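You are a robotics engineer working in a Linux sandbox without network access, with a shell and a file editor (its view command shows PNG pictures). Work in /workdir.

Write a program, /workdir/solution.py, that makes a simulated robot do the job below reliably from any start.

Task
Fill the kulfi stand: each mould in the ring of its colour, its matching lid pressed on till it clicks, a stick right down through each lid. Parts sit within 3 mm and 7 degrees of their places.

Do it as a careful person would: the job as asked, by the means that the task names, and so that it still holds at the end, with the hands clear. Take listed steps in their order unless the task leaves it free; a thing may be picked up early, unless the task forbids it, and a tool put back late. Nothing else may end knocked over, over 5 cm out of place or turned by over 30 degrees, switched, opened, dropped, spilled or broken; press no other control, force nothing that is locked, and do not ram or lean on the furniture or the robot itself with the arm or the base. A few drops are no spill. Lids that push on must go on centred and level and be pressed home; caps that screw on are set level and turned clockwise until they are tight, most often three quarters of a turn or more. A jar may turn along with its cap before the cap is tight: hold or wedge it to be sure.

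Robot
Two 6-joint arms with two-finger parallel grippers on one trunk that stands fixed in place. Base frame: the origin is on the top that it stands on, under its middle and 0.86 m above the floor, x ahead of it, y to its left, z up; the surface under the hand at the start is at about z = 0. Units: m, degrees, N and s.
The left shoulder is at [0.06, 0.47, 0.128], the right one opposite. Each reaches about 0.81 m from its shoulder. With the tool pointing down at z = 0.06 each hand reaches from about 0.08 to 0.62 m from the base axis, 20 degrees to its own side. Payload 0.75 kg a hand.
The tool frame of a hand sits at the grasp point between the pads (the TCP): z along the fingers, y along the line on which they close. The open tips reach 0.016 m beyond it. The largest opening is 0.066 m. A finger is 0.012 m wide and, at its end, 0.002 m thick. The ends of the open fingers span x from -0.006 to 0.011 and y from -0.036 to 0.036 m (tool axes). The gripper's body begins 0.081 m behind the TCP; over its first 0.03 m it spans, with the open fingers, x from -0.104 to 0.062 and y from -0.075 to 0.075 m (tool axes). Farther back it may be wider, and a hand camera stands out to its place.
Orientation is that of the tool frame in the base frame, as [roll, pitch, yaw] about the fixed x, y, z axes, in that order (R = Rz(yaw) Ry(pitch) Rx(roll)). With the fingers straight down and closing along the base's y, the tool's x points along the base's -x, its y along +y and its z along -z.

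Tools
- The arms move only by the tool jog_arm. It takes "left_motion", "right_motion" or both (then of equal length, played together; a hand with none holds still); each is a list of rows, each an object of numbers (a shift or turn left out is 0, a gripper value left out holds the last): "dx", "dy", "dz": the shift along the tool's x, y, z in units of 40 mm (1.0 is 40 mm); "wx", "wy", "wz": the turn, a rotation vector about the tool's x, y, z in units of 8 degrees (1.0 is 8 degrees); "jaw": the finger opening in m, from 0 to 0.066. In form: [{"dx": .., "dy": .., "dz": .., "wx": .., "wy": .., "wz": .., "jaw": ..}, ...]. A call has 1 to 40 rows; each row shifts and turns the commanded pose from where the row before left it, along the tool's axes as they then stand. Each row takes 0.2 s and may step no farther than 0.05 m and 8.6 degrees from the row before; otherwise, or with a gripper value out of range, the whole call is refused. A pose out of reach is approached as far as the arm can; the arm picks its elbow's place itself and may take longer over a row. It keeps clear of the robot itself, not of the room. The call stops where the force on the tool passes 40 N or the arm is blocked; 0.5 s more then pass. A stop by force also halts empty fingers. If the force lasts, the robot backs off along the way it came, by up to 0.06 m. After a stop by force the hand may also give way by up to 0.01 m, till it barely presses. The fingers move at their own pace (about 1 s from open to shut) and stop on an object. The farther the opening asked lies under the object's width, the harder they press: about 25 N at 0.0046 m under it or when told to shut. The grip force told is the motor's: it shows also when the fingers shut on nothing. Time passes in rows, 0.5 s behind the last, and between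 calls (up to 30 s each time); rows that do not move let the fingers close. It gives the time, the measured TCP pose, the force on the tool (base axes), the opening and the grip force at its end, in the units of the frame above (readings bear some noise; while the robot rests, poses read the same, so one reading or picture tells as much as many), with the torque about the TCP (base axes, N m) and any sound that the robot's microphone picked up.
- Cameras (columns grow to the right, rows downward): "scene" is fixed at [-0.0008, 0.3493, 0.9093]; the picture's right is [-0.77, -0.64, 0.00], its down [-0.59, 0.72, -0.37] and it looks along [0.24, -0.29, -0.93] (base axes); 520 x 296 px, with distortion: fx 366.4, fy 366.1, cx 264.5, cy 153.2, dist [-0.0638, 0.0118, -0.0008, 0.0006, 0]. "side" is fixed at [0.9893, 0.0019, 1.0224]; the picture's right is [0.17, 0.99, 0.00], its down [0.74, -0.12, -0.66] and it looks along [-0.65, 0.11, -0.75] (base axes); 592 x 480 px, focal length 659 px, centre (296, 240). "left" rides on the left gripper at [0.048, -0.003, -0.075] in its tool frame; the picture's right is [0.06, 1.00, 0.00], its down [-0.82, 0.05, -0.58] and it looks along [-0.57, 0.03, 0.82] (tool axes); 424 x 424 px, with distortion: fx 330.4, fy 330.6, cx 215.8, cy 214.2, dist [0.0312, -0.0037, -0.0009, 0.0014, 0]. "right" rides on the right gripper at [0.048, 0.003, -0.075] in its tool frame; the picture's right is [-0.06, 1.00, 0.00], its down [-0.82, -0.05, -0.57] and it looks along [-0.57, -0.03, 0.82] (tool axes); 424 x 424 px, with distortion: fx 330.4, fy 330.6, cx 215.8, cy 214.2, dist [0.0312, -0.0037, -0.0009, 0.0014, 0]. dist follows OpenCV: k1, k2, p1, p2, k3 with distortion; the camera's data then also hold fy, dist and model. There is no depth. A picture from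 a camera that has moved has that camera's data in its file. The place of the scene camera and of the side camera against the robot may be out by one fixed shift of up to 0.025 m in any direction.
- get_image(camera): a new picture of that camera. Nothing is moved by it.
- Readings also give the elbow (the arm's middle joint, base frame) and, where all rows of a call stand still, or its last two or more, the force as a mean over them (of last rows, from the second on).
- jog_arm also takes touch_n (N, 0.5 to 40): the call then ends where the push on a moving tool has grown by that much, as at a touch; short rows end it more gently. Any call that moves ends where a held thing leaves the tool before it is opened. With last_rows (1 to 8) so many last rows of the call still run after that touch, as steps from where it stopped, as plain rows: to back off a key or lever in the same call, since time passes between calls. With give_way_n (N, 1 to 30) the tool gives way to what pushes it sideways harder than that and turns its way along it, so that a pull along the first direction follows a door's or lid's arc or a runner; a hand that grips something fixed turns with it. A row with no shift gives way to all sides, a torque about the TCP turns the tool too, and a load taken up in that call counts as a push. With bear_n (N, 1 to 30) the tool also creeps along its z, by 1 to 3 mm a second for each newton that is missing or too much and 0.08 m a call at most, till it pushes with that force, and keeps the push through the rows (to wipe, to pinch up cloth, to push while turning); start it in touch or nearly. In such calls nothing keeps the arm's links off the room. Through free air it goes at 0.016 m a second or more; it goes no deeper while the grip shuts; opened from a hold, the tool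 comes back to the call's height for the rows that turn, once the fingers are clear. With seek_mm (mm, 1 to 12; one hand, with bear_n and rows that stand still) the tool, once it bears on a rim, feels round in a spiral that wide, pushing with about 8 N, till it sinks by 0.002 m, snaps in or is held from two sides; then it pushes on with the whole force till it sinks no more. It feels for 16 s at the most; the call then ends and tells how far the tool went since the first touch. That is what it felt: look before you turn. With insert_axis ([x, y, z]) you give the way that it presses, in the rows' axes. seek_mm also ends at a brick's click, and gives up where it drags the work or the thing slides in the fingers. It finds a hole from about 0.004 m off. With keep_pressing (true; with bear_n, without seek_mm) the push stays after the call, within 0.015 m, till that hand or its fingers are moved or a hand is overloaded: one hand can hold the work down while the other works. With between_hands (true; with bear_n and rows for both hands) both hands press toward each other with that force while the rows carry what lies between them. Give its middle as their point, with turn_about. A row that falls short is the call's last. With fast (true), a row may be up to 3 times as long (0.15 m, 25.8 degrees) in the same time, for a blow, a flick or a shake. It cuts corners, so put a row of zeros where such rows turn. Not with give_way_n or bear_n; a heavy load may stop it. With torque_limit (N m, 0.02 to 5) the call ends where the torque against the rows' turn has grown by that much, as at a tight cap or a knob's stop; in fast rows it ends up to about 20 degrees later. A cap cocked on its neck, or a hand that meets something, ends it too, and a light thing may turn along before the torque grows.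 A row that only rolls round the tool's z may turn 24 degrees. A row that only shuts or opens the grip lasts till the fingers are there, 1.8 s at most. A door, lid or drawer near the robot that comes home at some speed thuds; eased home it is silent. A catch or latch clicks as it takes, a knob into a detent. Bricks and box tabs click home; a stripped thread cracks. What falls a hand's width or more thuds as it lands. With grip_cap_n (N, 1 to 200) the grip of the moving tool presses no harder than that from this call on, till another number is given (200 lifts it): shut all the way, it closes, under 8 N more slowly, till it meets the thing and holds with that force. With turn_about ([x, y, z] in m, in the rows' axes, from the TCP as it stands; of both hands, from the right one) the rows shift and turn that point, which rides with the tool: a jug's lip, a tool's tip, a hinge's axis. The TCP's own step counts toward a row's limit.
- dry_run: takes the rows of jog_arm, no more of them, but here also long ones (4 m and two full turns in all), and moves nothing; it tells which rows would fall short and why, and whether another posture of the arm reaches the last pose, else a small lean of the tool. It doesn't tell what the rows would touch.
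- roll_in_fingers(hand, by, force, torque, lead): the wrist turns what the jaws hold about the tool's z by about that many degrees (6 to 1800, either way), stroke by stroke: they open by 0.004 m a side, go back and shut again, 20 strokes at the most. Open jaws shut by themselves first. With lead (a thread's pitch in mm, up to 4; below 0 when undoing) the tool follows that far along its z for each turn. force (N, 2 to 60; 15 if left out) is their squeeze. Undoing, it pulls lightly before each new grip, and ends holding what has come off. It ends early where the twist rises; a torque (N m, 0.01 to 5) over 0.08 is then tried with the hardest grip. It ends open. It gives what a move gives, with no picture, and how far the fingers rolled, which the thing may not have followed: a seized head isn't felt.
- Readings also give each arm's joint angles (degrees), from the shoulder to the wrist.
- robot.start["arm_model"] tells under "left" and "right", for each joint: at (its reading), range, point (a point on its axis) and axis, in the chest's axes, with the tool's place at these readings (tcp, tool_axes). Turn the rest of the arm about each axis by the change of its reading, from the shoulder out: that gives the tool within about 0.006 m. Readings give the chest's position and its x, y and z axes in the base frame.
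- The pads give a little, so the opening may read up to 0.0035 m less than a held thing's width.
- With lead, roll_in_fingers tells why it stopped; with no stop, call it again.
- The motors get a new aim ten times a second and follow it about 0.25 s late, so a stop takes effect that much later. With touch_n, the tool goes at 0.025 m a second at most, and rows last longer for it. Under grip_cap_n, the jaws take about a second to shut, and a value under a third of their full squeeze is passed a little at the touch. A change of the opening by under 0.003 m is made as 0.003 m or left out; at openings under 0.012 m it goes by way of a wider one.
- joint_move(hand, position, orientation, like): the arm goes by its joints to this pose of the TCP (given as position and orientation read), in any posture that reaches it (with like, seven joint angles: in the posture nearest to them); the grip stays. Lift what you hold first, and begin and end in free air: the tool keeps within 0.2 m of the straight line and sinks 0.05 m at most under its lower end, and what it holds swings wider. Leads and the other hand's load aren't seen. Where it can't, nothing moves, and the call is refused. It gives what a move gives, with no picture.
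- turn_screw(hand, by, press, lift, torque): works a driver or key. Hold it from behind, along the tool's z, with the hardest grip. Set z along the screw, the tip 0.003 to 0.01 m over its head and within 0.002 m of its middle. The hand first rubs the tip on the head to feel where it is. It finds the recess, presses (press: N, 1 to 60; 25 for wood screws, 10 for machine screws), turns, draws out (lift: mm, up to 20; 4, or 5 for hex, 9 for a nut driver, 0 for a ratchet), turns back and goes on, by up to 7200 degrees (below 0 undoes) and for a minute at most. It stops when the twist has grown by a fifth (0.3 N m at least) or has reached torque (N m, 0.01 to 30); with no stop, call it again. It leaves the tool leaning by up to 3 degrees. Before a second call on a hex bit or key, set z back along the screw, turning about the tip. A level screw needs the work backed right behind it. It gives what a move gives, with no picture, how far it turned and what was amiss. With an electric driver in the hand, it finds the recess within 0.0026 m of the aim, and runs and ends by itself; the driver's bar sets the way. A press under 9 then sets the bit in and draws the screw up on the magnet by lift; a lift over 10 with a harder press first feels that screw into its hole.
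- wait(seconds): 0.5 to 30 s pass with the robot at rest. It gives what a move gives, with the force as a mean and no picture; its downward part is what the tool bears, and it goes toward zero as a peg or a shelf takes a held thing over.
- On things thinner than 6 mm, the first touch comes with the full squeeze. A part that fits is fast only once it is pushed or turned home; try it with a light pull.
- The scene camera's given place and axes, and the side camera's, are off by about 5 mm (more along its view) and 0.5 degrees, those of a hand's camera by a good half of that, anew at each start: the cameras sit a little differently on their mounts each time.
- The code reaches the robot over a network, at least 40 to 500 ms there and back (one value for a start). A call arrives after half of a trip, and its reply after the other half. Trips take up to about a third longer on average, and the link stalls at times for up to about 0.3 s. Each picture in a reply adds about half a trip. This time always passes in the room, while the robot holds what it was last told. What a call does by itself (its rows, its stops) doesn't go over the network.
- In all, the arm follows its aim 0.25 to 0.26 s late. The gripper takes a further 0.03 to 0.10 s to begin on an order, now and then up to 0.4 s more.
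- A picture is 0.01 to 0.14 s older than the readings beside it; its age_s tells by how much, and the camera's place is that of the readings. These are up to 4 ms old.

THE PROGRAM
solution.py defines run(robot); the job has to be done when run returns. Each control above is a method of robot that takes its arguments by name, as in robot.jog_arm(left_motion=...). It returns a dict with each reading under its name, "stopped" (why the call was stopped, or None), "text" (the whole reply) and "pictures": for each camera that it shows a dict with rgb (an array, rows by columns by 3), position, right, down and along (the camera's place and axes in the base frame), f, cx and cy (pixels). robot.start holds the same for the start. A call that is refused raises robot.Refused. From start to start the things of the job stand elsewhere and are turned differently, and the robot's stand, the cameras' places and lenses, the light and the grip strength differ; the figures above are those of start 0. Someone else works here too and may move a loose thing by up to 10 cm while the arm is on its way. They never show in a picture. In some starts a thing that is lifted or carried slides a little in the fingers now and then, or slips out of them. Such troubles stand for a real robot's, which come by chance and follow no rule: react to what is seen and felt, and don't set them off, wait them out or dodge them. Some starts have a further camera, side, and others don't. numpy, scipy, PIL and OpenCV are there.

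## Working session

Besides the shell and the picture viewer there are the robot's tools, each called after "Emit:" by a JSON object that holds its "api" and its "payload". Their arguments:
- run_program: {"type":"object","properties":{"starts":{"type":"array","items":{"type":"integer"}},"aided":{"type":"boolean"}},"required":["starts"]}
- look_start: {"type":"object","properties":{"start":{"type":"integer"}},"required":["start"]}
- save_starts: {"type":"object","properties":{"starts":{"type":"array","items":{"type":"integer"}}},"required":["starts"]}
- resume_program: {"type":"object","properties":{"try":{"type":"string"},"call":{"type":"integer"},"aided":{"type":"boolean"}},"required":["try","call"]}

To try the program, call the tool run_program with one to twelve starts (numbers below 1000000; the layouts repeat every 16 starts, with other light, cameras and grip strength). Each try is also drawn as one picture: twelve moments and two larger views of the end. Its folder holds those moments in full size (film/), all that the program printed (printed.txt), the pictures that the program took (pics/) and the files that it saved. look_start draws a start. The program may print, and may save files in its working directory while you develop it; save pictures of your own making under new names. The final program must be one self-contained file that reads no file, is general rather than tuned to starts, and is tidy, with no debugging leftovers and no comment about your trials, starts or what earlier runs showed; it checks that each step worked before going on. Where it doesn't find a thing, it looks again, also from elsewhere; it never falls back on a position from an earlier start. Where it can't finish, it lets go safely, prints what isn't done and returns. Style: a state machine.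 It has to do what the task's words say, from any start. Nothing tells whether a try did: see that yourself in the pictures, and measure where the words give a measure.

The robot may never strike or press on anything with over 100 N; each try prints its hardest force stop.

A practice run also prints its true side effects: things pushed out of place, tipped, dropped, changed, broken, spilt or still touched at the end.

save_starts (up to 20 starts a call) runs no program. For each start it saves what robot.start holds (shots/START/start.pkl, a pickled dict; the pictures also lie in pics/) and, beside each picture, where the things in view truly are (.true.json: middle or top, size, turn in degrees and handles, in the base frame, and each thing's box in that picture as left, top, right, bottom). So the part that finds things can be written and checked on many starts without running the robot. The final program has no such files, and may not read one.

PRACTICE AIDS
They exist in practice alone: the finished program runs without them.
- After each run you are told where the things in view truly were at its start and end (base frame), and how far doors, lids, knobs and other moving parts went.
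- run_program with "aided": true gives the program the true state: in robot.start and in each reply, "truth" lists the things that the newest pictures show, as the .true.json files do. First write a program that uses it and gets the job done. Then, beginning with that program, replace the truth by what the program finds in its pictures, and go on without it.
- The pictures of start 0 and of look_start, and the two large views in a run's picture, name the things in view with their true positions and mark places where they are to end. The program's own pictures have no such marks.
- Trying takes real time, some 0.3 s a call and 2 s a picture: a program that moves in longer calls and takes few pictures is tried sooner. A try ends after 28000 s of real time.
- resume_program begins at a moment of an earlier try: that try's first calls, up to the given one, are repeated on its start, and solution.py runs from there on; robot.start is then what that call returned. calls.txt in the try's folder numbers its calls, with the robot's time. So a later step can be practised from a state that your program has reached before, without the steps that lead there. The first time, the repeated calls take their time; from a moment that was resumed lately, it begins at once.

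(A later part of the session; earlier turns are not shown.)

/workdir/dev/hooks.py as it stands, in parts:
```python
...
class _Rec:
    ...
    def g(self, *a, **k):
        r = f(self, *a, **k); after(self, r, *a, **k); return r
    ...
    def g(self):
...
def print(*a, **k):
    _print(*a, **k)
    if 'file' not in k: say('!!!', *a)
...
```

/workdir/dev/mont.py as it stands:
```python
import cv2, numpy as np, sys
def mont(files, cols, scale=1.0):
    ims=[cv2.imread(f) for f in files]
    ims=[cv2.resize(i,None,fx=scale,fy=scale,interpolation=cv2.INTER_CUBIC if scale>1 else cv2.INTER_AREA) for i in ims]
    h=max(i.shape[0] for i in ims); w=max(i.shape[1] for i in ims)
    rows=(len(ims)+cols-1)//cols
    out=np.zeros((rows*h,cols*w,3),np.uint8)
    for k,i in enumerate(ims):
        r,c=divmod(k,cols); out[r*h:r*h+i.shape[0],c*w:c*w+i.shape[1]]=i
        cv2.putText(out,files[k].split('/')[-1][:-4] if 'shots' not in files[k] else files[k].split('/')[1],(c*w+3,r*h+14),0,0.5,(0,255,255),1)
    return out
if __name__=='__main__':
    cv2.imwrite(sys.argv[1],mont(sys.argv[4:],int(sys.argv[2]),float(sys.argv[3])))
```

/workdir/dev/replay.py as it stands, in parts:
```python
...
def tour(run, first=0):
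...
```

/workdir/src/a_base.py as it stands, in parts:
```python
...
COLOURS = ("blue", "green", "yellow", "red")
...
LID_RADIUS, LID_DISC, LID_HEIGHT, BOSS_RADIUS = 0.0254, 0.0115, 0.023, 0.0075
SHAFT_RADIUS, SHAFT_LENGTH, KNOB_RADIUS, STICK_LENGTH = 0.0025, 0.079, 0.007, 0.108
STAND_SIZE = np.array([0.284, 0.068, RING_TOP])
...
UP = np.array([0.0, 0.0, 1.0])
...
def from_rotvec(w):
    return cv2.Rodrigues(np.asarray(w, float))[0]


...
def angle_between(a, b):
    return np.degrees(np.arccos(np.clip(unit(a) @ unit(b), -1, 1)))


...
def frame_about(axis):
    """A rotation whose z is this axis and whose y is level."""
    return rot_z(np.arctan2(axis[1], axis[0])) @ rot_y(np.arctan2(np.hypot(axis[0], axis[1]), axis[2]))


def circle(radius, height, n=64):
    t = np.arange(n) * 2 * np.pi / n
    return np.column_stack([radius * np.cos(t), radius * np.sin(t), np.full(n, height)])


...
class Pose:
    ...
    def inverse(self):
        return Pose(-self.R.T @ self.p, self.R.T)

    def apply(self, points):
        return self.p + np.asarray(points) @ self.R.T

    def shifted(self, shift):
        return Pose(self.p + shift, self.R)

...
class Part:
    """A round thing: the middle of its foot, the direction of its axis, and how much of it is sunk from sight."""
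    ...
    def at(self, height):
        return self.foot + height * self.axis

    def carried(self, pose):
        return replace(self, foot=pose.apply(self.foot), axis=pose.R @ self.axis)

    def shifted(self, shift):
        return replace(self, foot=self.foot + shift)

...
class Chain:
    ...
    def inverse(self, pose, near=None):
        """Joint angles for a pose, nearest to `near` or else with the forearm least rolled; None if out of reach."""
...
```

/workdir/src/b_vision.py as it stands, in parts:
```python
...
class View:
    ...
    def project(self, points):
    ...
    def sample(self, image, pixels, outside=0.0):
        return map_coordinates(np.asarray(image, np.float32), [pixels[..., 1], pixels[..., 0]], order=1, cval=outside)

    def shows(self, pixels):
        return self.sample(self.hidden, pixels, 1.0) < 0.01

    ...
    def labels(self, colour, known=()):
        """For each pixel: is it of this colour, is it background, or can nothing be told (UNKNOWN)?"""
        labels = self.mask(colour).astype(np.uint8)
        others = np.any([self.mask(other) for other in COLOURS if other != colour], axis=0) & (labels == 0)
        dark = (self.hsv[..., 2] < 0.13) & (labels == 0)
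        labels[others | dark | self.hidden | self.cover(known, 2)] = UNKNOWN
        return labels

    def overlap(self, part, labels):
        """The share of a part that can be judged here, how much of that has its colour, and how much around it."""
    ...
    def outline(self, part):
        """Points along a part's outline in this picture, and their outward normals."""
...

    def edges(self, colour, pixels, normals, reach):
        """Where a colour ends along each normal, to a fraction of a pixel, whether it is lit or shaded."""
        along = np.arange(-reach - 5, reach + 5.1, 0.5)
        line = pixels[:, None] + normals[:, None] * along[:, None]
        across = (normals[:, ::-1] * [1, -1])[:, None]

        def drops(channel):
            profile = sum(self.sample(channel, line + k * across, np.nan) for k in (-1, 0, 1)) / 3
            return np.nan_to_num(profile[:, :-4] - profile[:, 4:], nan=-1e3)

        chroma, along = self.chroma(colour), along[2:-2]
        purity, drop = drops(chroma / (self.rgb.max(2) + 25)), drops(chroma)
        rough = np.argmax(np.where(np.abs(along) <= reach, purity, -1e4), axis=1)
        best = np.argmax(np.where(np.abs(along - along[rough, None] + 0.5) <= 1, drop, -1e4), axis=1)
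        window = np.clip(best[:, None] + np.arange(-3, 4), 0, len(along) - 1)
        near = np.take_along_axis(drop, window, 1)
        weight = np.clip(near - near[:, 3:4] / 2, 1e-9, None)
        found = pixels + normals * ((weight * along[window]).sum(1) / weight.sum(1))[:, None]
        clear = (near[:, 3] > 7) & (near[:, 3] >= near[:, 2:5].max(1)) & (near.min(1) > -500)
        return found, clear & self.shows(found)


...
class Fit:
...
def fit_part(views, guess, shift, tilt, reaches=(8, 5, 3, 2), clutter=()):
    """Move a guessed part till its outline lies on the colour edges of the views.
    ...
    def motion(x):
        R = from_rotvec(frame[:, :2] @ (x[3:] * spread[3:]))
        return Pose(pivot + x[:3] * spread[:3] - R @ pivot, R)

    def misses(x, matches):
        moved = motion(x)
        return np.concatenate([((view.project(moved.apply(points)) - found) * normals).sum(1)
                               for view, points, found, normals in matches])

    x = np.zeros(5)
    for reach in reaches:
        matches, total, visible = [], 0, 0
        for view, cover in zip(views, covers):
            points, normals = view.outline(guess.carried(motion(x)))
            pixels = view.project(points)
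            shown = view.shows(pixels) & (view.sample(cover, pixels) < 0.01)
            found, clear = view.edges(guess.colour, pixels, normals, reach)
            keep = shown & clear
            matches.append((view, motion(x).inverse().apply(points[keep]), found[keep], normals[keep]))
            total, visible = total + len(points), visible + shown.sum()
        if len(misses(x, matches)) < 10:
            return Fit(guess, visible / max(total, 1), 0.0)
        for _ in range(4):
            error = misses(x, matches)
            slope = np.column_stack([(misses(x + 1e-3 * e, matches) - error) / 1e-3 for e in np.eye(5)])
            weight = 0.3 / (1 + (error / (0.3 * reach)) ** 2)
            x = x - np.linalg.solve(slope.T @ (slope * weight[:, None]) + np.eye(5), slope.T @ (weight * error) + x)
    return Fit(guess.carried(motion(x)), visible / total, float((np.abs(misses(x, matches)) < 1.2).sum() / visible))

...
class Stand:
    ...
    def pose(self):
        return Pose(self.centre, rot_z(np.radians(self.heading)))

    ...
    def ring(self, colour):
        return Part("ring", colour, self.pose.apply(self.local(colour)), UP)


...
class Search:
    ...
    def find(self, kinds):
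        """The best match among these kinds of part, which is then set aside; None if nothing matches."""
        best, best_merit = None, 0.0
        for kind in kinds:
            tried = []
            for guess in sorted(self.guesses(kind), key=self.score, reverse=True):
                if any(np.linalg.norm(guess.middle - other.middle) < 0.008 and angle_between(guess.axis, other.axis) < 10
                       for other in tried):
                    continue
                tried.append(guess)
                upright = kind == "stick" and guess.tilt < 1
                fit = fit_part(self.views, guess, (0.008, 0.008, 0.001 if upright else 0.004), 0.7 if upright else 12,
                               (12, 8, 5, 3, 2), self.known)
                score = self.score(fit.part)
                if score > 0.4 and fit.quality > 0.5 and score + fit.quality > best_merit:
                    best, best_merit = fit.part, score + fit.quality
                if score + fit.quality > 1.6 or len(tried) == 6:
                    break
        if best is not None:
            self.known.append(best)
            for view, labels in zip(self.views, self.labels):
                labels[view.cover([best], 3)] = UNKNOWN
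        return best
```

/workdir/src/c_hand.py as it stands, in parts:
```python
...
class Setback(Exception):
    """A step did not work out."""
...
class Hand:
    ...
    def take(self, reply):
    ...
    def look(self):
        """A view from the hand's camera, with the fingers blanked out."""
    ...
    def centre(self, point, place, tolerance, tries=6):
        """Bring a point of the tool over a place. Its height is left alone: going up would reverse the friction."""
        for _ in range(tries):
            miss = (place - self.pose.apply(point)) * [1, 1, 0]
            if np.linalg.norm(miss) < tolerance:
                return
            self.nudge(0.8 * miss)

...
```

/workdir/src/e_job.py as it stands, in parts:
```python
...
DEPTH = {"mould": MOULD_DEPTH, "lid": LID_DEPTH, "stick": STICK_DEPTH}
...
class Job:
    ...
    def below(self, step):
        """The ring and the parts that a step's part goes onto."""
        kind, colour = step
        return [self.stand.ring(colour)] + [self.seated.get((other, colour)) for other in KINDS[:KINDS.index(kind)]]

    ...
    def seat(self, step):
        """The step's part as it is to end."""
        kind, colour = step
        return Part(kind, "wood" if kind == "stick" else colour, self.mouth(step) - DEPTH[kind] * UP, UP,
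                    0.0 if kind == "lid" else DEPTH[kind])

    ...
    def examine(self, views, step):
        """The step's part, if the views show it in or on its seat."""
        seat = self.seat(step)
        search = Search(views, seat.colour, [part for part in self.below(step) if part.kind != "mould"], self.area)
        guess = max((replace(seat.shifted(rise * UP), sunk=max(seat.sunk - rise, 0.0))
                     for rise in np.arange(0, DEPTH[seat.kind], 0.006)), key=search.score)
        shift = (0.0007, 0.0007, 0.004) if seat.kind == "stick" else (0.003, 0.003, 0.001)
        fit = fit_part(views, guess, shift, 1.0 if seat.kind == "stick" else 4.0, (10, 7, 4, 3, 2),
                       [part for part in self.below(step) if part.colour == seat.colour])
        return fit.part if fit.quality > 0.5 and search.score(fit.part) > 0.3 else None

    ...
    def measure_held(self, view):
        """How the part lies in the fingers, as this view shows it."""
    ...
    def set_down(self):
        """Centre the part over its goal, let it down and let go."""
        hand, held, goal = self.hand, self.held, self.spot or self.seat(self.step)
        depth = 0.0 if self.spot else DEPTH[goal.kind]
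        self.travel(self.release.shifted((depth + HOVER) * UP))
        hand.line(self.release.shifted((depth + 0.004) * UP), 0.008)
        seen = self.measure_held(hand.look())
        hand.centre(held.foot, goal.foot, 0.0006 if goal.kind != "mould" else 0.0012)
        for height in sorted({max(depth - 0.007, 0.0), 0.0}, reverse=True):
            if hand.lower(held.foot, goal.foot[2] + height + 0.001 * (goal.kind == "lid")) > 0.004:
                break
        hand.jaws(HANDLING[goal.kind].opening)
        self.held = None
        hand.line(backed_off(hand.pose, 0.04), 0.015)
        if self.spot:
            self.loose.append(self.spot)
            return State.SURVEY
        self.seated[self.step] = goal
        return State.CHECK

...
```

```bash
cd /workdir/runs/010_start12 && python3 ../../dev/mont.py /tmp/m.png 3 0.62 a111_carry.jpg a114_set_down.jpg a120_check.jpg a160_carry.jpg a163_set_down.jpg a208_check.jpg && grep -n -A14 ' PRESS ' log.txt | cut -c1-170 | head -60
```

```text
212:138  294 PRESS ('lid', 'red') 2
213-139  315      mv 15 [319.4 297.7 142.8] hd -30 ln -0 lead [0.9 1.5 2.5] F [ 2.9 -2.8  0.8] gap 27.7 q [33, -7, 114, -1, 72, 5]
214-140  317      mv 5 [319.5 296.3 114.7] hd -30 ln -0 lead [-0.5  1.1 -2.2] F [0.8 0.2 2.4] gap 27.7 q 
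215-141  318      mv 2 [319.5 296.4 113.3] hd -30 ln -0 lead [ 0.1  1.4 -0.8] F [ 0.  -0.4  1. ] gap 27.7 q 
216-142  319      mv 2 [320.5 297.5 113.1] hd -30 ln -0 lead [ 0.2  1.  -0.6] F [-2.2  0.2 -0.3] gap 27.7 q 
217-142  319     centred: miss [-0.4  0.2  0.4]
218-143  321      mv 2 [320.9 297.4 112.7] hd -30 ln -0 lead [-0.2  1.1 -2.6] F [-1.3  1.4  2.5] gap 27.8 q 
219-143  321     lowered: left 2.0 point [318.3 298.9 107.7]
220-144  322      mv 2 [321.4 297.6 112.2] hd -30 ln -0 lead [-2.7  2.1 -6.2] F [ 0.4 -0.1 14.2] gap 27.8 q 
221-145  323      mv 2 [321.4 297.7 112.1] hd -30 ln -0 lead [-4.   2.7 -8.8] F [-0.5 -0.8 16.7] gap 27.8 q 
222-146  325      mv 2 [321.3 297.8 112. ] hd -30 ln -0 lead [ -5.2   3.4 -11.3] F [-1.6  0.4 17.9] gap 27.8 q 
223-147  326    # jog_arm {'heard': 'snap'}
224-147  326      mv 2 [321.  297.8 111. ] hd -30 ln -0 lead [ -6.3   4.2 -13. ] F [-1.6  0.6 22.9] gap 27.8 q 
225-148  327      mv 1 [321.2 297.8 111.3] hd -30 ln -0 lead [-0.5  0.7 -1.3] F [-2.2  0.1  8.1] gap 27.8 q 
226-149  329      mv 4 [321.8 299.2 149.7] hd -31 ln -0 lead [ 0.4 -2.1  7.5] F [ 0.8 -0.3 -2.1] gap 27.7 q 
--
285:195  423 PRESS ('lid', 'yellow') 2
286-196  443      mv 12 [319.8 229.1 143.7] hd -45 ln -0 lead [-0.6  1.9  2.9] F [ 2.9 -3.9  0.9] gap 27.7 q [43, 1, 105, -2, 73, -1]
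287-197  445      mv 5 [320.4 230.2 118.3] hd -45 ln -0 lead [-1.1  0.8 -5.1] F [-0.3 -0.5  2.6] gap 27.7 q 
288-198  446      mv 2 [320.  230.3 117.6] hd -45 ln -0 lead [-1.   0.2 -3.3] F [-0.3  0.3  0.9] gap 27.7 q 
289-199  447      mv 2 [319.2 229.3 116.9] hd -45 ln -0 lead [-0.5  0.3 -2.6] F [ 0.1 -0.6  0.6] gap 27.7 q 
290-199  447     centred: miss [-0.5  0.2  3.3]
291-200  449      mv 2 [320.8 227.9 112.6] hd -45 ln -0 lead [-2.1  1.7 -3.7] F [ 0.8 -0.1  3.4] gap 27.8 q 
292-201  450      mv 2 [321.2 227.3 112.2] hd -45 ln 0 lead [-2.5  2.3 -4.4] F [ 1.6 -0.9 10.8] gap 27.8 q 
293-202  451      mv 2 [321.1 227.3 112.2] hd -45 ln 0 lead [-2.4  2.3 -5.1] F [ 1.1 -1.5 11.1] gap 27.8 q 
294-202  451     lowered: left 0.7 point [319.  229.4 107.2]
295-203  453      mv 2 [321.  227.4 112.1] hd -45 ln 0 lead [-4.1  3.8 -9.7] F [ 2.1 -1.  14. ] gap 27.8 q 
296-204  454    # jog_arm {'heard': 'snap'}
297-204  454      mv 2 [320.3 227.9 111.4] hd -45 ln 0 lead [ -4.6   4.2 -12. ] F [ 1.   0.5 18. ] gap 27.8 q 
298-205  455      mv 1 [320.3 228.  111.5] hd -44 ln 0 lead [-1.6  1.7 -4.3] F [0.6 0.5 9.7] gap 27.8 q 
299-206  457      mv 4 [320.3 228.7 149.5] hd -45 ln 0 lead [ 1.  -1.5  8.4] F [ 0.  -0.6 -2.5] gap 27.7 q 
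--
373:270  606 PRESS ('lid', 'green') 2
374-271  625      mv 8 [320.5 161.4 143.9] hd -45 ln -0 lead [-0.8  1.8 -3.6] F [ 0.6 -0.4  2.3] gap 27.7 q 
375-272  627      mv 6 [317.6 162.2 114.4] hd -45 ln -0 lead [-0.2 -0.7 -2. ] F [ 0.1 -0.4  2.4] gap 27.7 q 
376-273  628      mv 2 [317.4 162.  112.6] hd -45 ln -0 lead [ 0.6 -0.9 -0.5] F [-2.3  1.4  1.5] gap 27.8 q 
377-274  630      mv 2 [318.3 161.1 112.7] hd -45 ln -0 lead [ 1.2 -0.6 -0.6] F [-4.2  4.3  4.1] gap 27.8 q 
378-274  630     centred: miss [-1.  -0.1 -0.2]
379-275  631      mv 2 [318.4 161.  112.7] hd -45 ln -0 lead [ 1.1 -0.5 -2.4] F [-1.6  1.3  5.2] gap 27.8 q 
380-276  632      mv 2 [318.5 160.9 112.7] hd -45 ln -0 lead [ 1.  -0.4 -3.6] F [-4.1  3.2  7. ] gap 27.8 q 
381-276  632     lowered: left 1.8 point [316.4 163.  107.7]
382-277  634      mv 2 [318.5 160.8 112.2] hd -45 ln -0 lead [-0.5  1.3 -8.8] F [-1.7  1.8 12.7] gap 27.8 q 
383-278  635    # jog_arm {'heard': 'snap'}
384-278  635      mv 2 [318.  161.3 111.3] hd -45 ln -1 lead [ -1.1   1.9 -11.7] F [-3.7  4.5 15.5] gap 27.8 q 
385-279  636      mv 1 [318.1 161.2 111.6] hd -45 ln -1 lead [ 1.4 -0.7 -2.5] F [-4.3  3.3  4.4] gap 27.8 q 
386-280  638      mv 4 [319.  162.  148.3] hd -45 ln -1 lead [ 0.3 -1.3 10.4] F [ 1.2 -0.7 -2.4] gap 27.7 q 
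387-280  638 CHECK ('lid', 'green') 2
```

View /tmp/m.png

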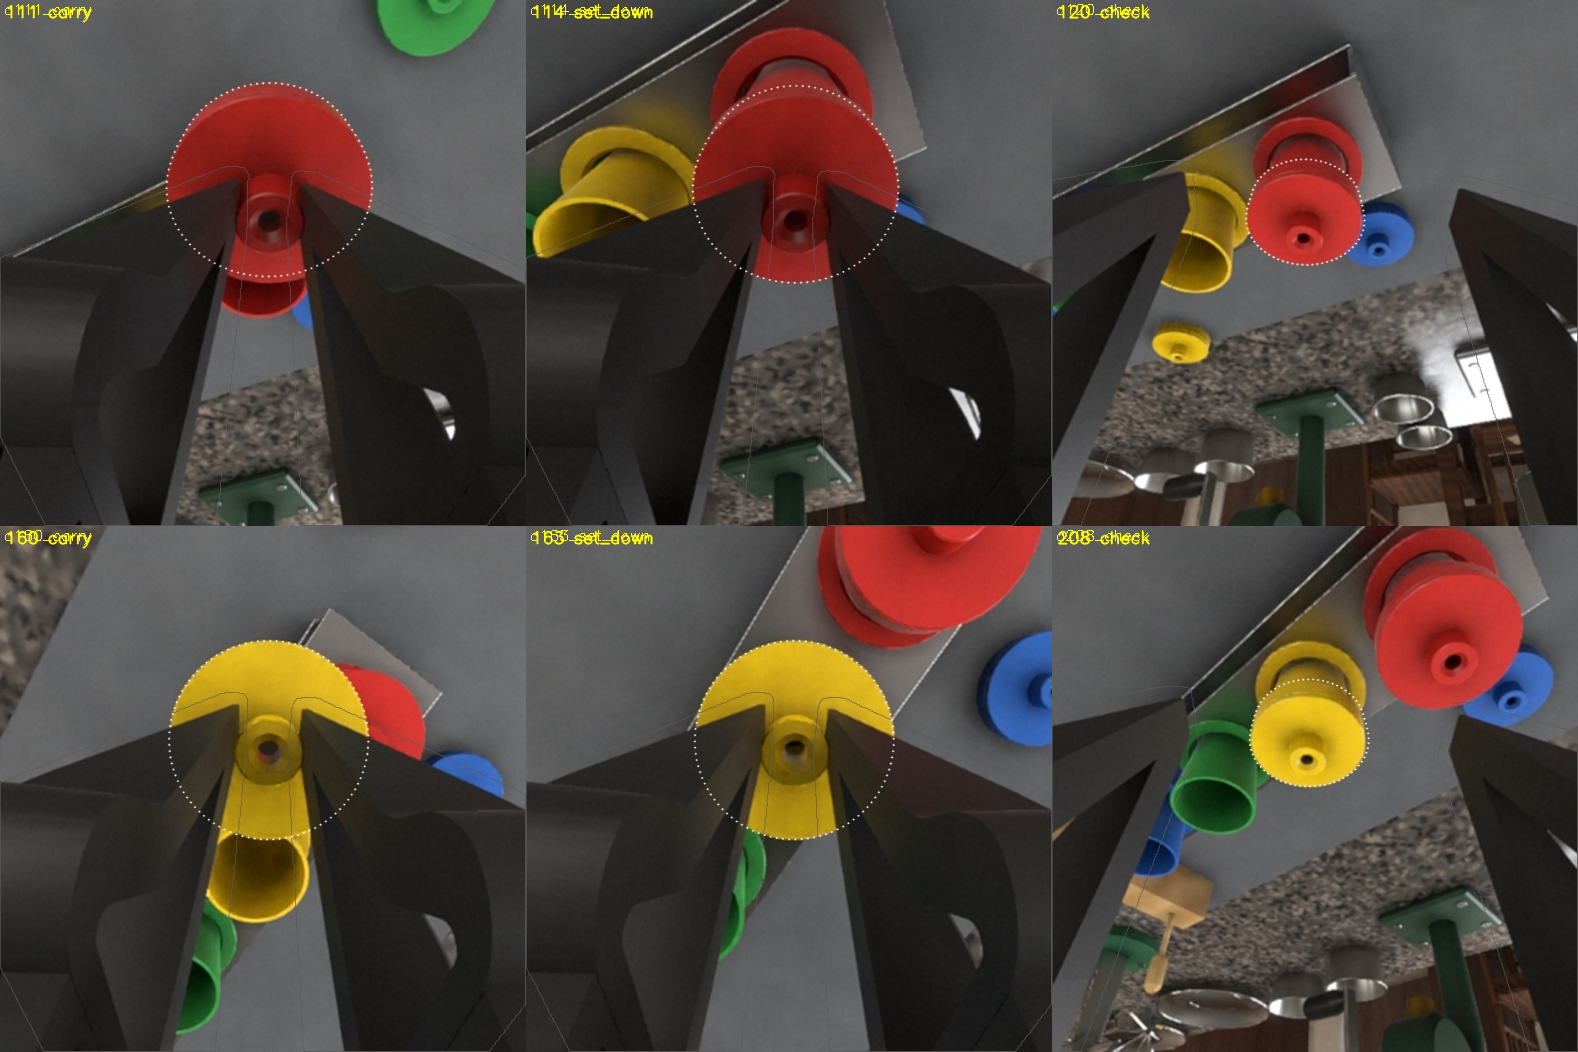

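```bash
cd /workdir && cat >> dev/replay.py <<'P'
def all_views(run):
    """Every hand picture of a run with the calibration of its first tour: {call: (view, pose, truth list, gap)}"""
    J,views,truth,log=tour(run); H=J.hand; R=J.robot; out={}
    for i,(n,k,r) in enumerate(log):
        if i and 'left_position' in r: H.take(r)
        if n=='get_image' and k['camera']=='left':
            R.get_image=lambda camera,r=r: r
            v=H.look(); v.n=i; v.pose=H.pose; v.truth={t['name']+(' %.2f'%t['centre'][0] if 'stick' in t['name'] else ''):t for t in r.get('truth',[])}; v.gap=H.gap; out[i]=v
    return J,out,log
def crop(v,parts,c,half=45,s=4,marks=()):
    q=v.project(c); x0,y0=np.int32(q)-half
    M=np.array([[s,0,-s*x0+ (s-1)/2],[0,s,-s*y0+(s-1)/2]],float)
    im=cv2.warpAffine(v.rgb[...,::-1].astype(np.uint8),M,(2*half*s,)*2,flags=cv2.INTER_CUBIC)
    dot=lambda u,col: cv2.circle(im,tuple(np.round((M@np.append(u,1))*8).astype(int).tolist()),8,col,-1,cv2.LINE_AA,3)
    for p,col in parts:
        for u in v.project(v.outline(p)[0])[::2]: dot(u,col)
    for pts,col in marks:
        for u in v.project(pts): dot(u,col)
    cv2.putText(im,str(getattr(v,'n','')),(4,16),0,0.5,(0,255,255),1)
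    return im
def sheet(tiles,cols,name='/tmp/m.png'):
    tiles=list(tiles)
    while len(tiles)%cols: tiles.append(tiles[0]*0)
    cv2.imwrite(name,np.vstack([np.hstack(tiles[i:i+cols]) for i in range(0,len(tiles),cols)]))
P
cat > /tmp/t4.py <<'P'
import sys; sys.path.insert(0,'/workdir/dev')
from replay import *
J,V,log=all_views('010_start12'); tiles=[]
for n,c in((103,'red'),(105,'red'),(111,'red'),(120,'red'),(151,'red'),(153,'yellow'),(160,'yellow'),(163,'yellow'),(177,'yellow'),(208,'yellow'),(228,'green'),(237,'green')):
    v=V[n]; t=v.truth[f'{c} mould lid']; P=Part('lid',c,np.array(t['centre'])+J.off-[0,0,.0115],UP)
    f=fit_part([v],P,(0.002,0.002,0.0007),0.01,(5,3,2),[J.stand.ring(c),Part('mould',c,J.stand.ring(c).foot-[0,0,.0375],UP)]).part
    d=np.linalg.norm(v.camera.p-f.at(.023)); half=int(330*0.012/d); 
    im=crop(v,[],f.at(.023),half,12,[(f.foot+circle(.0075,.023,24),(255,255,255)),(f.foot+circle(.003,.021,16),(0,255,0))])
    tiles.append(cv2.resize(im,(260,260),interpolation=cv2.INTER_AREA))
sheet(tiles,6)
P
python3 /tmp/t4.py
```

```text
(no output)
```

View /tmp/m.png

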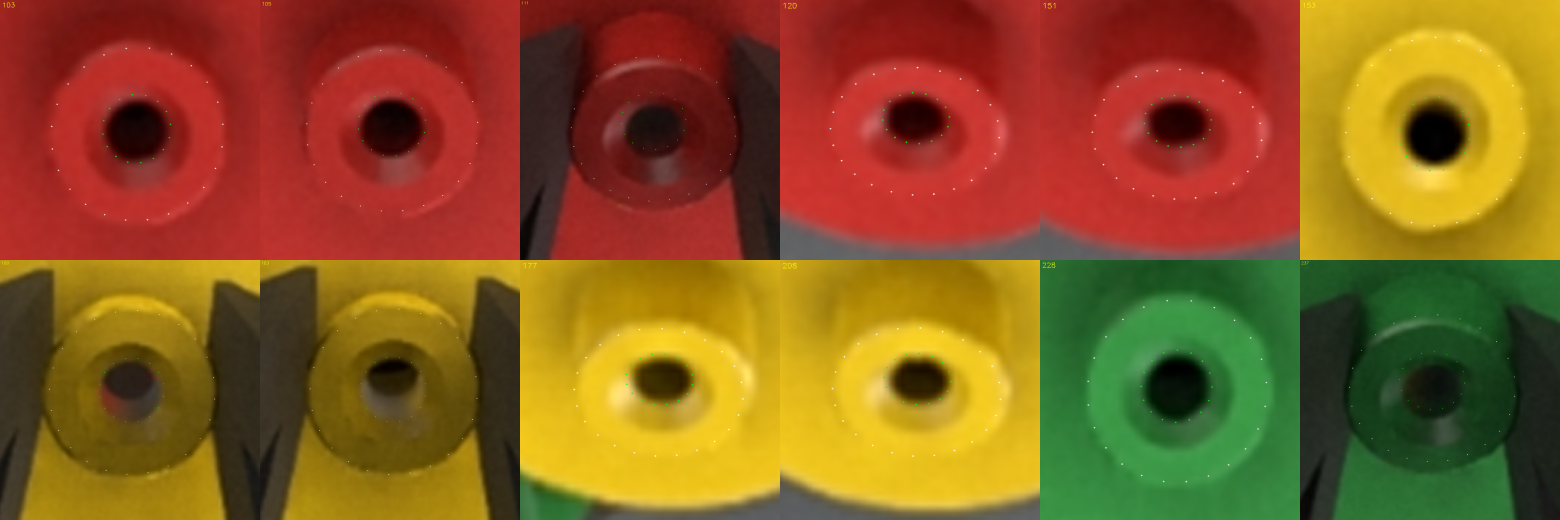

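```bash
cd /workdir && python3 - <<'P'
s=open('src/a_base.py').read()
s=s.replace('''SHAFT_RADIUS, SHAFT_LENGTH''','''BORE_RADIUS, BORE_TOP = 0.0028, 0.021
SHAFT_RADIUS, SHAFT_LENGTH''',1)
open('src/a_base.py','w').write(s)
s=open('src/b_vision.py').read()
s=s.replace('''    def edges(self, colour, pixels, normals, reach):
        """Where a colour ends along each normal, to a fraction of a pixel, whether it is lit or shaded."""
''','''    def bore(self, lid):
        """Points round the hole in a lid, and their inward normals; none where the hole cannot be made out."""
        rim = Pose(lid.foot, frame_about(lid.axis)).apply(circle(BORE_RADIUS, BORE_TOP, 24))
        pixels = self.project(rim)
        inward = pixels.mean(0) - pixels
        radii = np.linalg.norm(inward, axis=1)
        plain = radii.min() > 3 and angle_between(lid.axis, self.camera.p - lid.foot) < 48
        return (rim, inward / radii[:, None]) if plain else (rim[:0], inward[:0])

    def edges(self, colour, pixels, normals, reach, shaded=True):
        """Where a colour ends along each normal, to a fraction of a pixel; if `shaded`, its shadows count with it."""
''')
s=s.replace('''        purity, drop = drops(chroma / (self.rgb.max(2) + 25)), drops(chroma)
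''','''        drop = drops(chroma)
        purity = drops(chroma / (self.rgb.max(2) + 25)) if shaded else drop
''')
old=s[s.index("        for view, cover in zip(views, covers):\n"):s.index("        if len(misses(x, matches)) < 10:")]
new='''        part = guess.carried(motion(x))
        for view, cover in zip(views, covers):
            for outer in (True, False) if part.kind == "lid" else (True,):
                points, normals = view.outline(part) if outer else view.bore(part)
                pixels = view.project(points)
                shown = view.shows(pixels) & ~(outer & (view.sample(cover, pixels) > 0.01))
                found, clear = view.edges(part.colour, pixels, normals, reach, outer)
                keep = shown & clear
                matches.append((view, motion(x).inverse().apply(points[keep]), found[keep], normals[keep]))
                total, visible = total + len(points), visible + shown.sum()
'''
s=s.replace(old,new)
s=s.replace("if score > 0.4 and fit.quality > 0.5 and","if score > 0.4 and fit.quality > (0.35 if kind == \"stick\" else 0.5) and")
open('src/b_vision.py','w').write(s)
s=open('src/e_job.py').read()
old=s[s.index("        guess = max((replace(seat.shifted(rise"):s.index("        return fit.part if fit.quality > 0.5 and search")]
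new='''        rises = [0.001] if seat.kind == "lid" else np.arange(0, DEPTH[seat.kind], 0.006)
        guess = max((replace(seat.shifted(rise * UP), sunk=max(seat.sunk - rise, 0.0)) for rise in rises), key=search.score)
        shift, tilt = {"mould": (0.003, 4), "lid": (0.002, 5), "stick": ((0.0007, 0.0007, 0.004), 1.5)}[seat.kind]
        fit = fit_part(views, guess, shift, tilt, (12, 8, 5, 3, 2),
                       [part for part in self.below(step) if part.colour == seat.colour])
'''
s=s.replace(old,new)
s=s.replace('''        seen = self.measure_held(hand.look())
        hand.centre(held.foot''','''        self.held = held = self.measure_held(hand.look())
        if angle_between(hand.pose.R @ held.axis, goal.axis) > 4:
            raise Setback(f"the {held.name} has turned in the fingers")
        hand.centre(held.foot''')
open('src/e_job.py','w').write(s)
P
cat > /tmp/t5.py <<'P'
import sys; sys.path.insert(0,'/workdir/dev')
from replay import *
J,V,log=all_views('010_start12'); tiles=[]
for n,c in((103,'red'),(105,'red'),(111,'red'),(114,'red'),(120,'red'),(151,'red'),(153,'yellow'),(160,'yellow'),(163,'yellow'),(177,'yellow'),(208,'yellow'),(228,'green'),(237,'green'),(240,'green')):
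    v=V[n]; t=v.truth[f'{c} mould lid']; P=Part('lid',c,np.array(t['centre'])+J.off-[0,0,.0115],UP)
    for sh,ti in((.002,5),(.005,10)):
        f=fit_part([v],P.shifted([.001,-.001,.001]),sh,ti,(12,8,5,3,2),[J.stand.ring(c),Part('mould',c,J.stand.ring(c).foot-[0,0,.0375],UP)])
        print(n,c,(f.part.middle-P.middle)*1000,f.part.axis[:2]*57.3,t['tilt'],'q %.2f'%f.quality,end=' || ')
    print()
P
python3 /tmp/t5.py
```

```text
103 red [ 0.92 -0.25  0.76] [ 0.99 -0.16] 0 q 0.94 || 103 red [ 0.92 -0.25  0.75] [ 0.99 -0.1 ] 0 q 0.95 || 
105 red [ 0.64 -0.18  0.96] [ 1.08 -0.27] 0 q 0.97 || 105 red [ 0.63 -0.17  0.99] [ 1.1  -0.24] 0 q 0.97 || 
111 red [0.74 0.6  0.01] [ 3.86 -1.15] 0 q 0.98 || 111 red [ 0.77  0.58 -0.09] [ 4.07 -1.22] 0 q 0.98 || 
114 red [0.7  0.29 0.71] [-3.19  1.46] 4 q 0.95 || 114 red [0.7  0.29 0.69] [-3.24  1.49] 4 q 0.95 || 
120 red [ 1.02 -0.03  0.42] [ 0.21 -0.11] 0 q 1.00 || 120 red [ 1.05 -0.01  0.39] [ 0.23 -0.02] 0 q 1.00 || 
151 red [ 0.7  -0.33  0.37] [0.53 0.17] 0 q 1.00 || 151 red [ 0.66 -0.31  0.38] [0.44 0.21] 0 q 1.00 || 
153 yellow [-0.64 -0.96 -0.57] [ 0.92 -0.07] 0 q 0.94 || 153 yellow [-0.69 -0.97 -0.71] [ 0.16 -0.38] 0 q 0.98 || 
160 yellow [0.77 0.63 1.66] [-0.9   0.37] 1 q 1.00 || 160 yellow [0.78 0.62 1.83] [-1.05  0.6 ] 1 q 1.00 || 
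163 yellow [ 0.72 -0.04  0.83] [-0.52 -0.  ] 1 q 0.93 || 163 yellow [ 0.72 -0.04  0.83] [-0.56  0.01] 1 q 0.94 || 
177 yellow [ 0.25 -0.22  0.67] [0.83 0.08] 0 q 0.95 || 177 yellow [ 0.19 -0.1   0.8 ] [0.85 0.1 ] 0 q 0.95 || 
208 yellow [-0.12  0.07  0.71] [ 0.68 -0.19] 0 q 0.99 || 208 yellow [-0.28  0.24  0.93] [ 0.7  -0.17] 0 q 0.98 || 
228 green [1.15 0.29 0.38] [ 0.52 -0.02] 0 q 0.88 || 228 green [1.16 0.29 0.37] [ 0.57 -0.03] 0 q 0.87 || 
237 green [0.55 0.09 0.17] [ 3.05 -2.35] 0 q 0.97 || 237 green [0.57 0.07 0.07] [ 3.19 -2.47] 0 q 0.97 || 
240 green [-0.09 -0.2   0.93] [-2.2   1.74] 3 q 0.88 || 240 green [-0.1  -0.2   0.93] [-2.25  1.76] 3 q 0.88 || 
```

```bash
cd /workdir && cat > /tmp/t6.py <<'P'
import sys; sys.path.insert(0,'/workdir/dev')
from replay import *
J,V,log=all_views('010_start12'); tiles=[]
for n,c in((111,'red'),(237,'green')):
    v=V[n]; t=v.truth[f'{c} mould lid']; P=Part('lid',c,np.array(t['centre'])+J.off-[0,0,.0115],UP)
    cl=[J.stand.ring(c),Part('mould',c,J.stand.ring(c).foot-[0,0,.0375],UP)]
    f=fit_part([v],P,.002,0.01,(12,8,5,3,2),cl).part; g=fit_part([v],P,.002,5,(12,8,5,3,2),cl).part
    print(v.pose.R[:,2]*57.3, f.foot*1000, g.foot*1000)
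    for p in (f,g):
        pts,nr=v.outline(p); px=v.project(pts); fo,cl_=v.edges(c,px,nr,3); e=((fo-px)*nr).sum(1); ok=cl_&v.shows(px)
        ang=np.degrees(np.arctan2(nr[:,0],-nr[:,1])); print([ '%d:%.1f'%(a,np.mean(e[ok&(abs(ang-a)<10)])) for a in range(-180,180,20) if (ok&(abs(ang-a)<10)).any()])
        pts,nr=v.bore(p); px=v.project(pts); fo,cl_=v.edges(c,px,nr,3,False); print('  bore',np.round(((fo-px)*nr).sum(1)[cl_&v.shows(px)],1))
    tiles.append(crop(v,[(f,(255,255,255)),(g,(255,255,0))],f.at(.008),95,4,[(v.bore(f)[0],(255,255,255)),(v.bore(g)[0],(255,255,0))]))
sheet(tiles,2)
P
python3 /tmp/t6.py
```

```text
[ -0.09   0.14 -57.3 ] [265.47 331.35 128.25] [265.04 331.43 128.47]
['-80:-0.1', '-60:-0.6', '-40:0.7', '-20:0.1', '0:-0.2', '20:0.0', '40:0.3', '60:-1.0', '80:-0.1', '100:0.6']
  bore [-3.3  1.4  0.9 -2.8 -2.  -1.  -0.   1.   2.   2.5  3.   3.4  3.5  3.5  3.3  3.1  2.8  1.6  1.   0.  -1.1 -2.1 -2.8]
['-80:-0.1', '-60:-0.0', '-40:0.1', '-20:0.0', '0:-0.1', '20:0.0', '40:0.2', '60:-0.3', '80:0.1', '100:0.6']
  bore [-0.4 -0.1  0.1  0.2  0.1  0.  -0.  -0.2 -0.3 -0.3 -0.3 -0.5 -0.2 -0.1 -0.   0.3  0.4  0.  -0.1 -0.3 -0.1]
[  0.14   0.06 -57.3 ] [274.31 208.01 127.83] [274.01 208.16 127.63]
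['-100:0.6', '-80:-0.2', '-60:-0.7', '-40:0.5', '-20:0.0', '0:-0.1', '20:0.3', '40:0.1', '60:-1.5', '80:-0.7', '100:0.4']
  bore [-2.3 -1.7 -1.   0.2  0.8  1.5  2.4  2.6  2.9  3.3  3.3  3.4  3.2  2.8  2.   1.4  0.7  0.  -1.  -2.  -2.3]
['-100:0.6', '-80:0.1', '-60:-0.0', '-40:0.0', '-20:-0.1', '0:-0.1', '20:0.2', '40:0.1', '60:-0.4', '80:0.1', '100:0.9']
  bore [-0.1 -0.2 -0.1  0.2  0.2 -0.1 -0.1 -0.5 -0.3 -0.1 -0.  -0.1 -0.2  0.   0.2  0.4  0.3  0.  -0.1 -0.   0.1]
```

View /tmp/m.png

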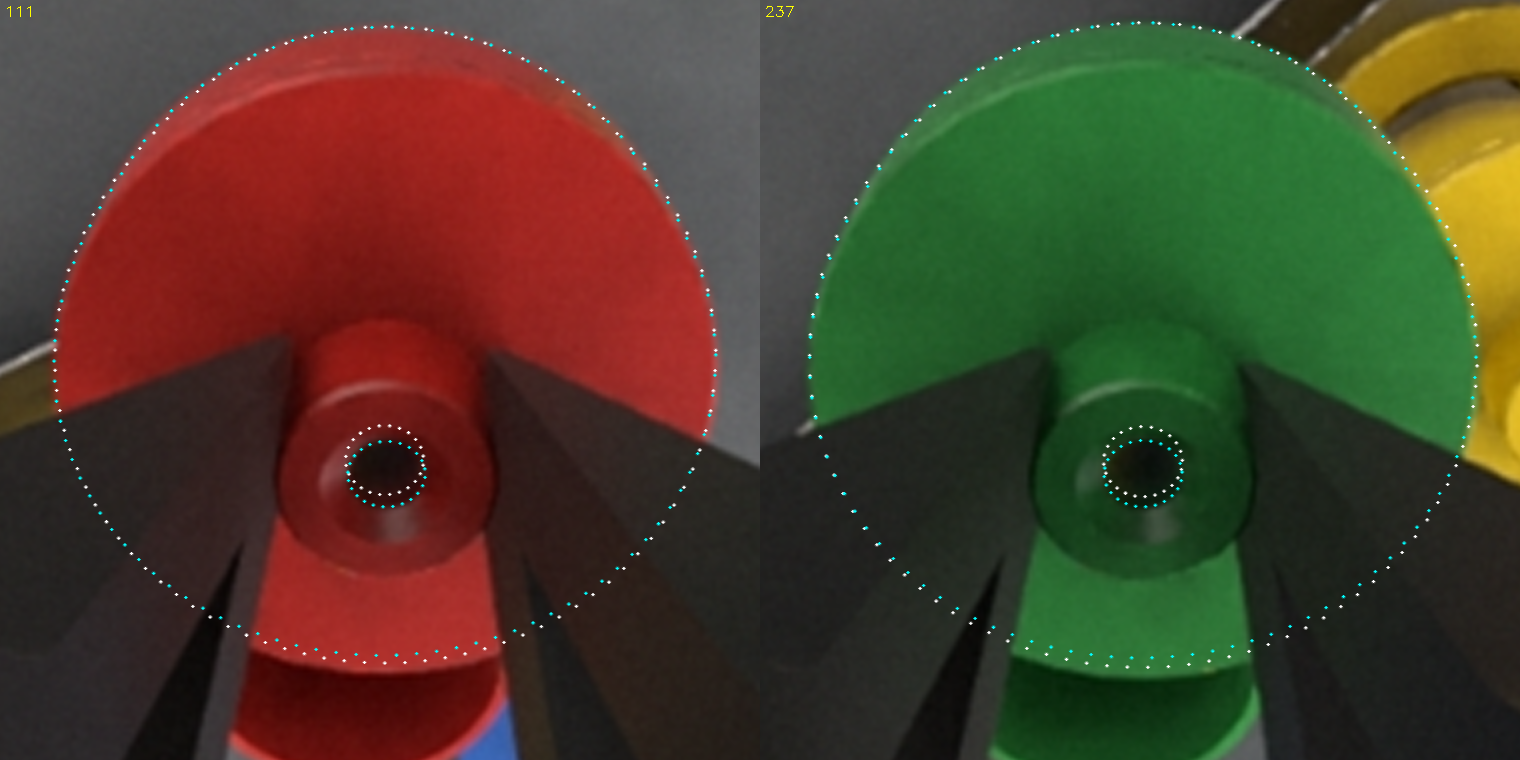

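```bash
cd /workdir && cat > /tmp/t7.py <<'P'
import sys; sys.path.insert(0,'/workdir/dev')
import exp
from replay import *
J,V,log=all_views('010_start12'); data=[]
for n,v in V.items():
  if n<100: continue
  for c in COLOURS:
    t=v.truth.get(f'{c} mould lid')
    if t is None or t['tilt']>0: continue
    P=Part('lid',c,np.array(t['centre'])+J.off-[0,0,.0115],UP); d=np.linalg.norm(P.middle-v.camera.p)
    if d>0.2 or v.overlap(P,v.labels(c))[0]<0.45: continue
    cl=[J.stand.ring(c),Part('mould',c,J.stand.ring(c).foot-[0,0,.0375],UP)]
    F=fit_part([v],P,.002,3,(8,5,3,2),cl); f=F.part
    if F.quality<0.8: continue
    pts,nr=v.outline(f); px=v.project(pts); fo,ok=v.edges(c,px,nr,3); ok&=v.shows(px)&(v.sample(v.cover(cl,3),px)<.01)
    extra=np.zeros((0,2))
    if n in(111,237):
        fo2,ok2=v.edges(c,px,nr,9,False); extra=fo2[ok2&v.shows(px)&(nr[:,1]>0.9)]
    pts,nr=v.bore(f); px=v.project(pts); fb,okb=v.edges(c,px,nr,3,False); okb&=v.shows(px)
    data.append((v,P,np.vstack([fo[ok][::2],extra]),fb[okb],n,c,angle_between(UP,v.camera.p-P.middle),d))
print([(d[4],d[5],int(d[6]),int(d[7]*1e3)) for d in data])
def sd(poly,pts):
    a=poly; b=np.roll(poly,-1,0); e=b-a; L=np.linalg.norm(e,axis=1); nr=e[:,::-1]*[1,-1]/L[:,None]
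    if ((a-a.mean(0))*nr).sum()<0: nr=-nr
    return ((pts[:,None]-a)*nr).sum(2).max(1)
def hull(px): return px[cv2.convexHull(np.float32(px),returnPoints=False)[:,0]]
def res(x,shape):
    prof,br,bt=shape(x[:NS]); out=[]
    for k,(v,P,E,B,*_) in enumerate(data):
        y=x[NS+5*k:NS+5*k+5]; body=Pose(P.foot+y[:3]*1e-3,from_rotvec(np.radians([y[3],y[4],0])))
        px=v.project(body.apply(np.vstack([circle(r*1e-3,h*1e-3,96) for r,h in prof])))
        bo=v.project(body.apply(np.vstack([circle(7.5e-3,.012,32),circle(7.5e-3,.023,32)])))
        out+=[np.minimum(sd(hull(px),E),sd(hull(bo),E)),y[:3]/1.5*.3,y[3:]/.5*.3]
        if len(B): out.append(sd(hull(v.project(body.apply(circle(br*1e-3,bt*1e-3,32)))),B))
    return np.concatenate(out)
for name,x0,shape in(('old',[21.],lambda s:([(24.7,0),(25.4,9),(25.4,11.5)],2.8,s[0])),
   ('free',[24.7,0,25.4,9,25.4,11.5,2.8],lambda s:([(s[0],s[1]),(s[2],s[3]),(s[4],s[5])],s[6],21)),
   ('free4',[23.5,0,25,2,25.4,9,25,11.5,2.8],lambda s:([(s[0],s[1]),(s[2],s[3]),(s[4],s[5]),(s[6],s[7])],s[8],21)),
   ('cyl',[25.4,0,11.5,2.8],lambda s:([(s[0],s[1]),(s[0],s[2])],s[3],21))):
    NS=len(x0); r=least_squares(res,np.append(x0,np.zeros(5*len(data))),args=(shape,),loss='soft_l1',f_scale=.3,diff_step=None,x_scale=1,max_nfev=25)
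    print(name,r.x[:NS],'cost %.1f'%r.cost,'mean z %.2f'%r.x[NS+2::5].mean(),'tilt rms %.2f'%np.sqrt((r.x[NS+3::5]**2+r.x[NS+4::5]**2).mean()))
P
time python3 /tmp/t7.py
```

```text
[(103, 'red', 16, 169), (105, 'red', 20, 127), (111, 'red', 25, 104), (120, 'red', 38, 182), (151, 'red', 37, 182), (153, 'yellow', 2, 170), (155, 'yellow', 3, 130), (177, 'yellow', 38, 182), (177, 'red', 24, 157), (208, 'yellow', 38, 183), (208, 'red', 29, 165), (228, 'green', 15, 169), (230, 'green', 20, 127), (237, 'green', 25, 103), (237, 'yellow', 29, 157), (252, 'green', 38, 182), (252, 'yellow', 29, 164), (282, 'green', 38, 181), (282, 'yellow', 29, 164)]
old [20.84] cost 73.5 mean z 0.34 tilt rms 0.86
free [25.12 -1.09 25.39 10.21 25.37 11.44  2.65] cost 23.5 mean z 0.30 tilt rms 0.35
free4 [22.36 -2.05 25.15 -0.99 25.03 10.59 25.38 11.38  2.65] cost 23.6 mean z 0.31 tilt rms 0.33
cyl [25.35  0.17 11.39  2.65] cost 26.6 mean z 0.32 tilt rms 0.30
real	1m13.225s
user	1m20.726s
sys	0m0.482s
```

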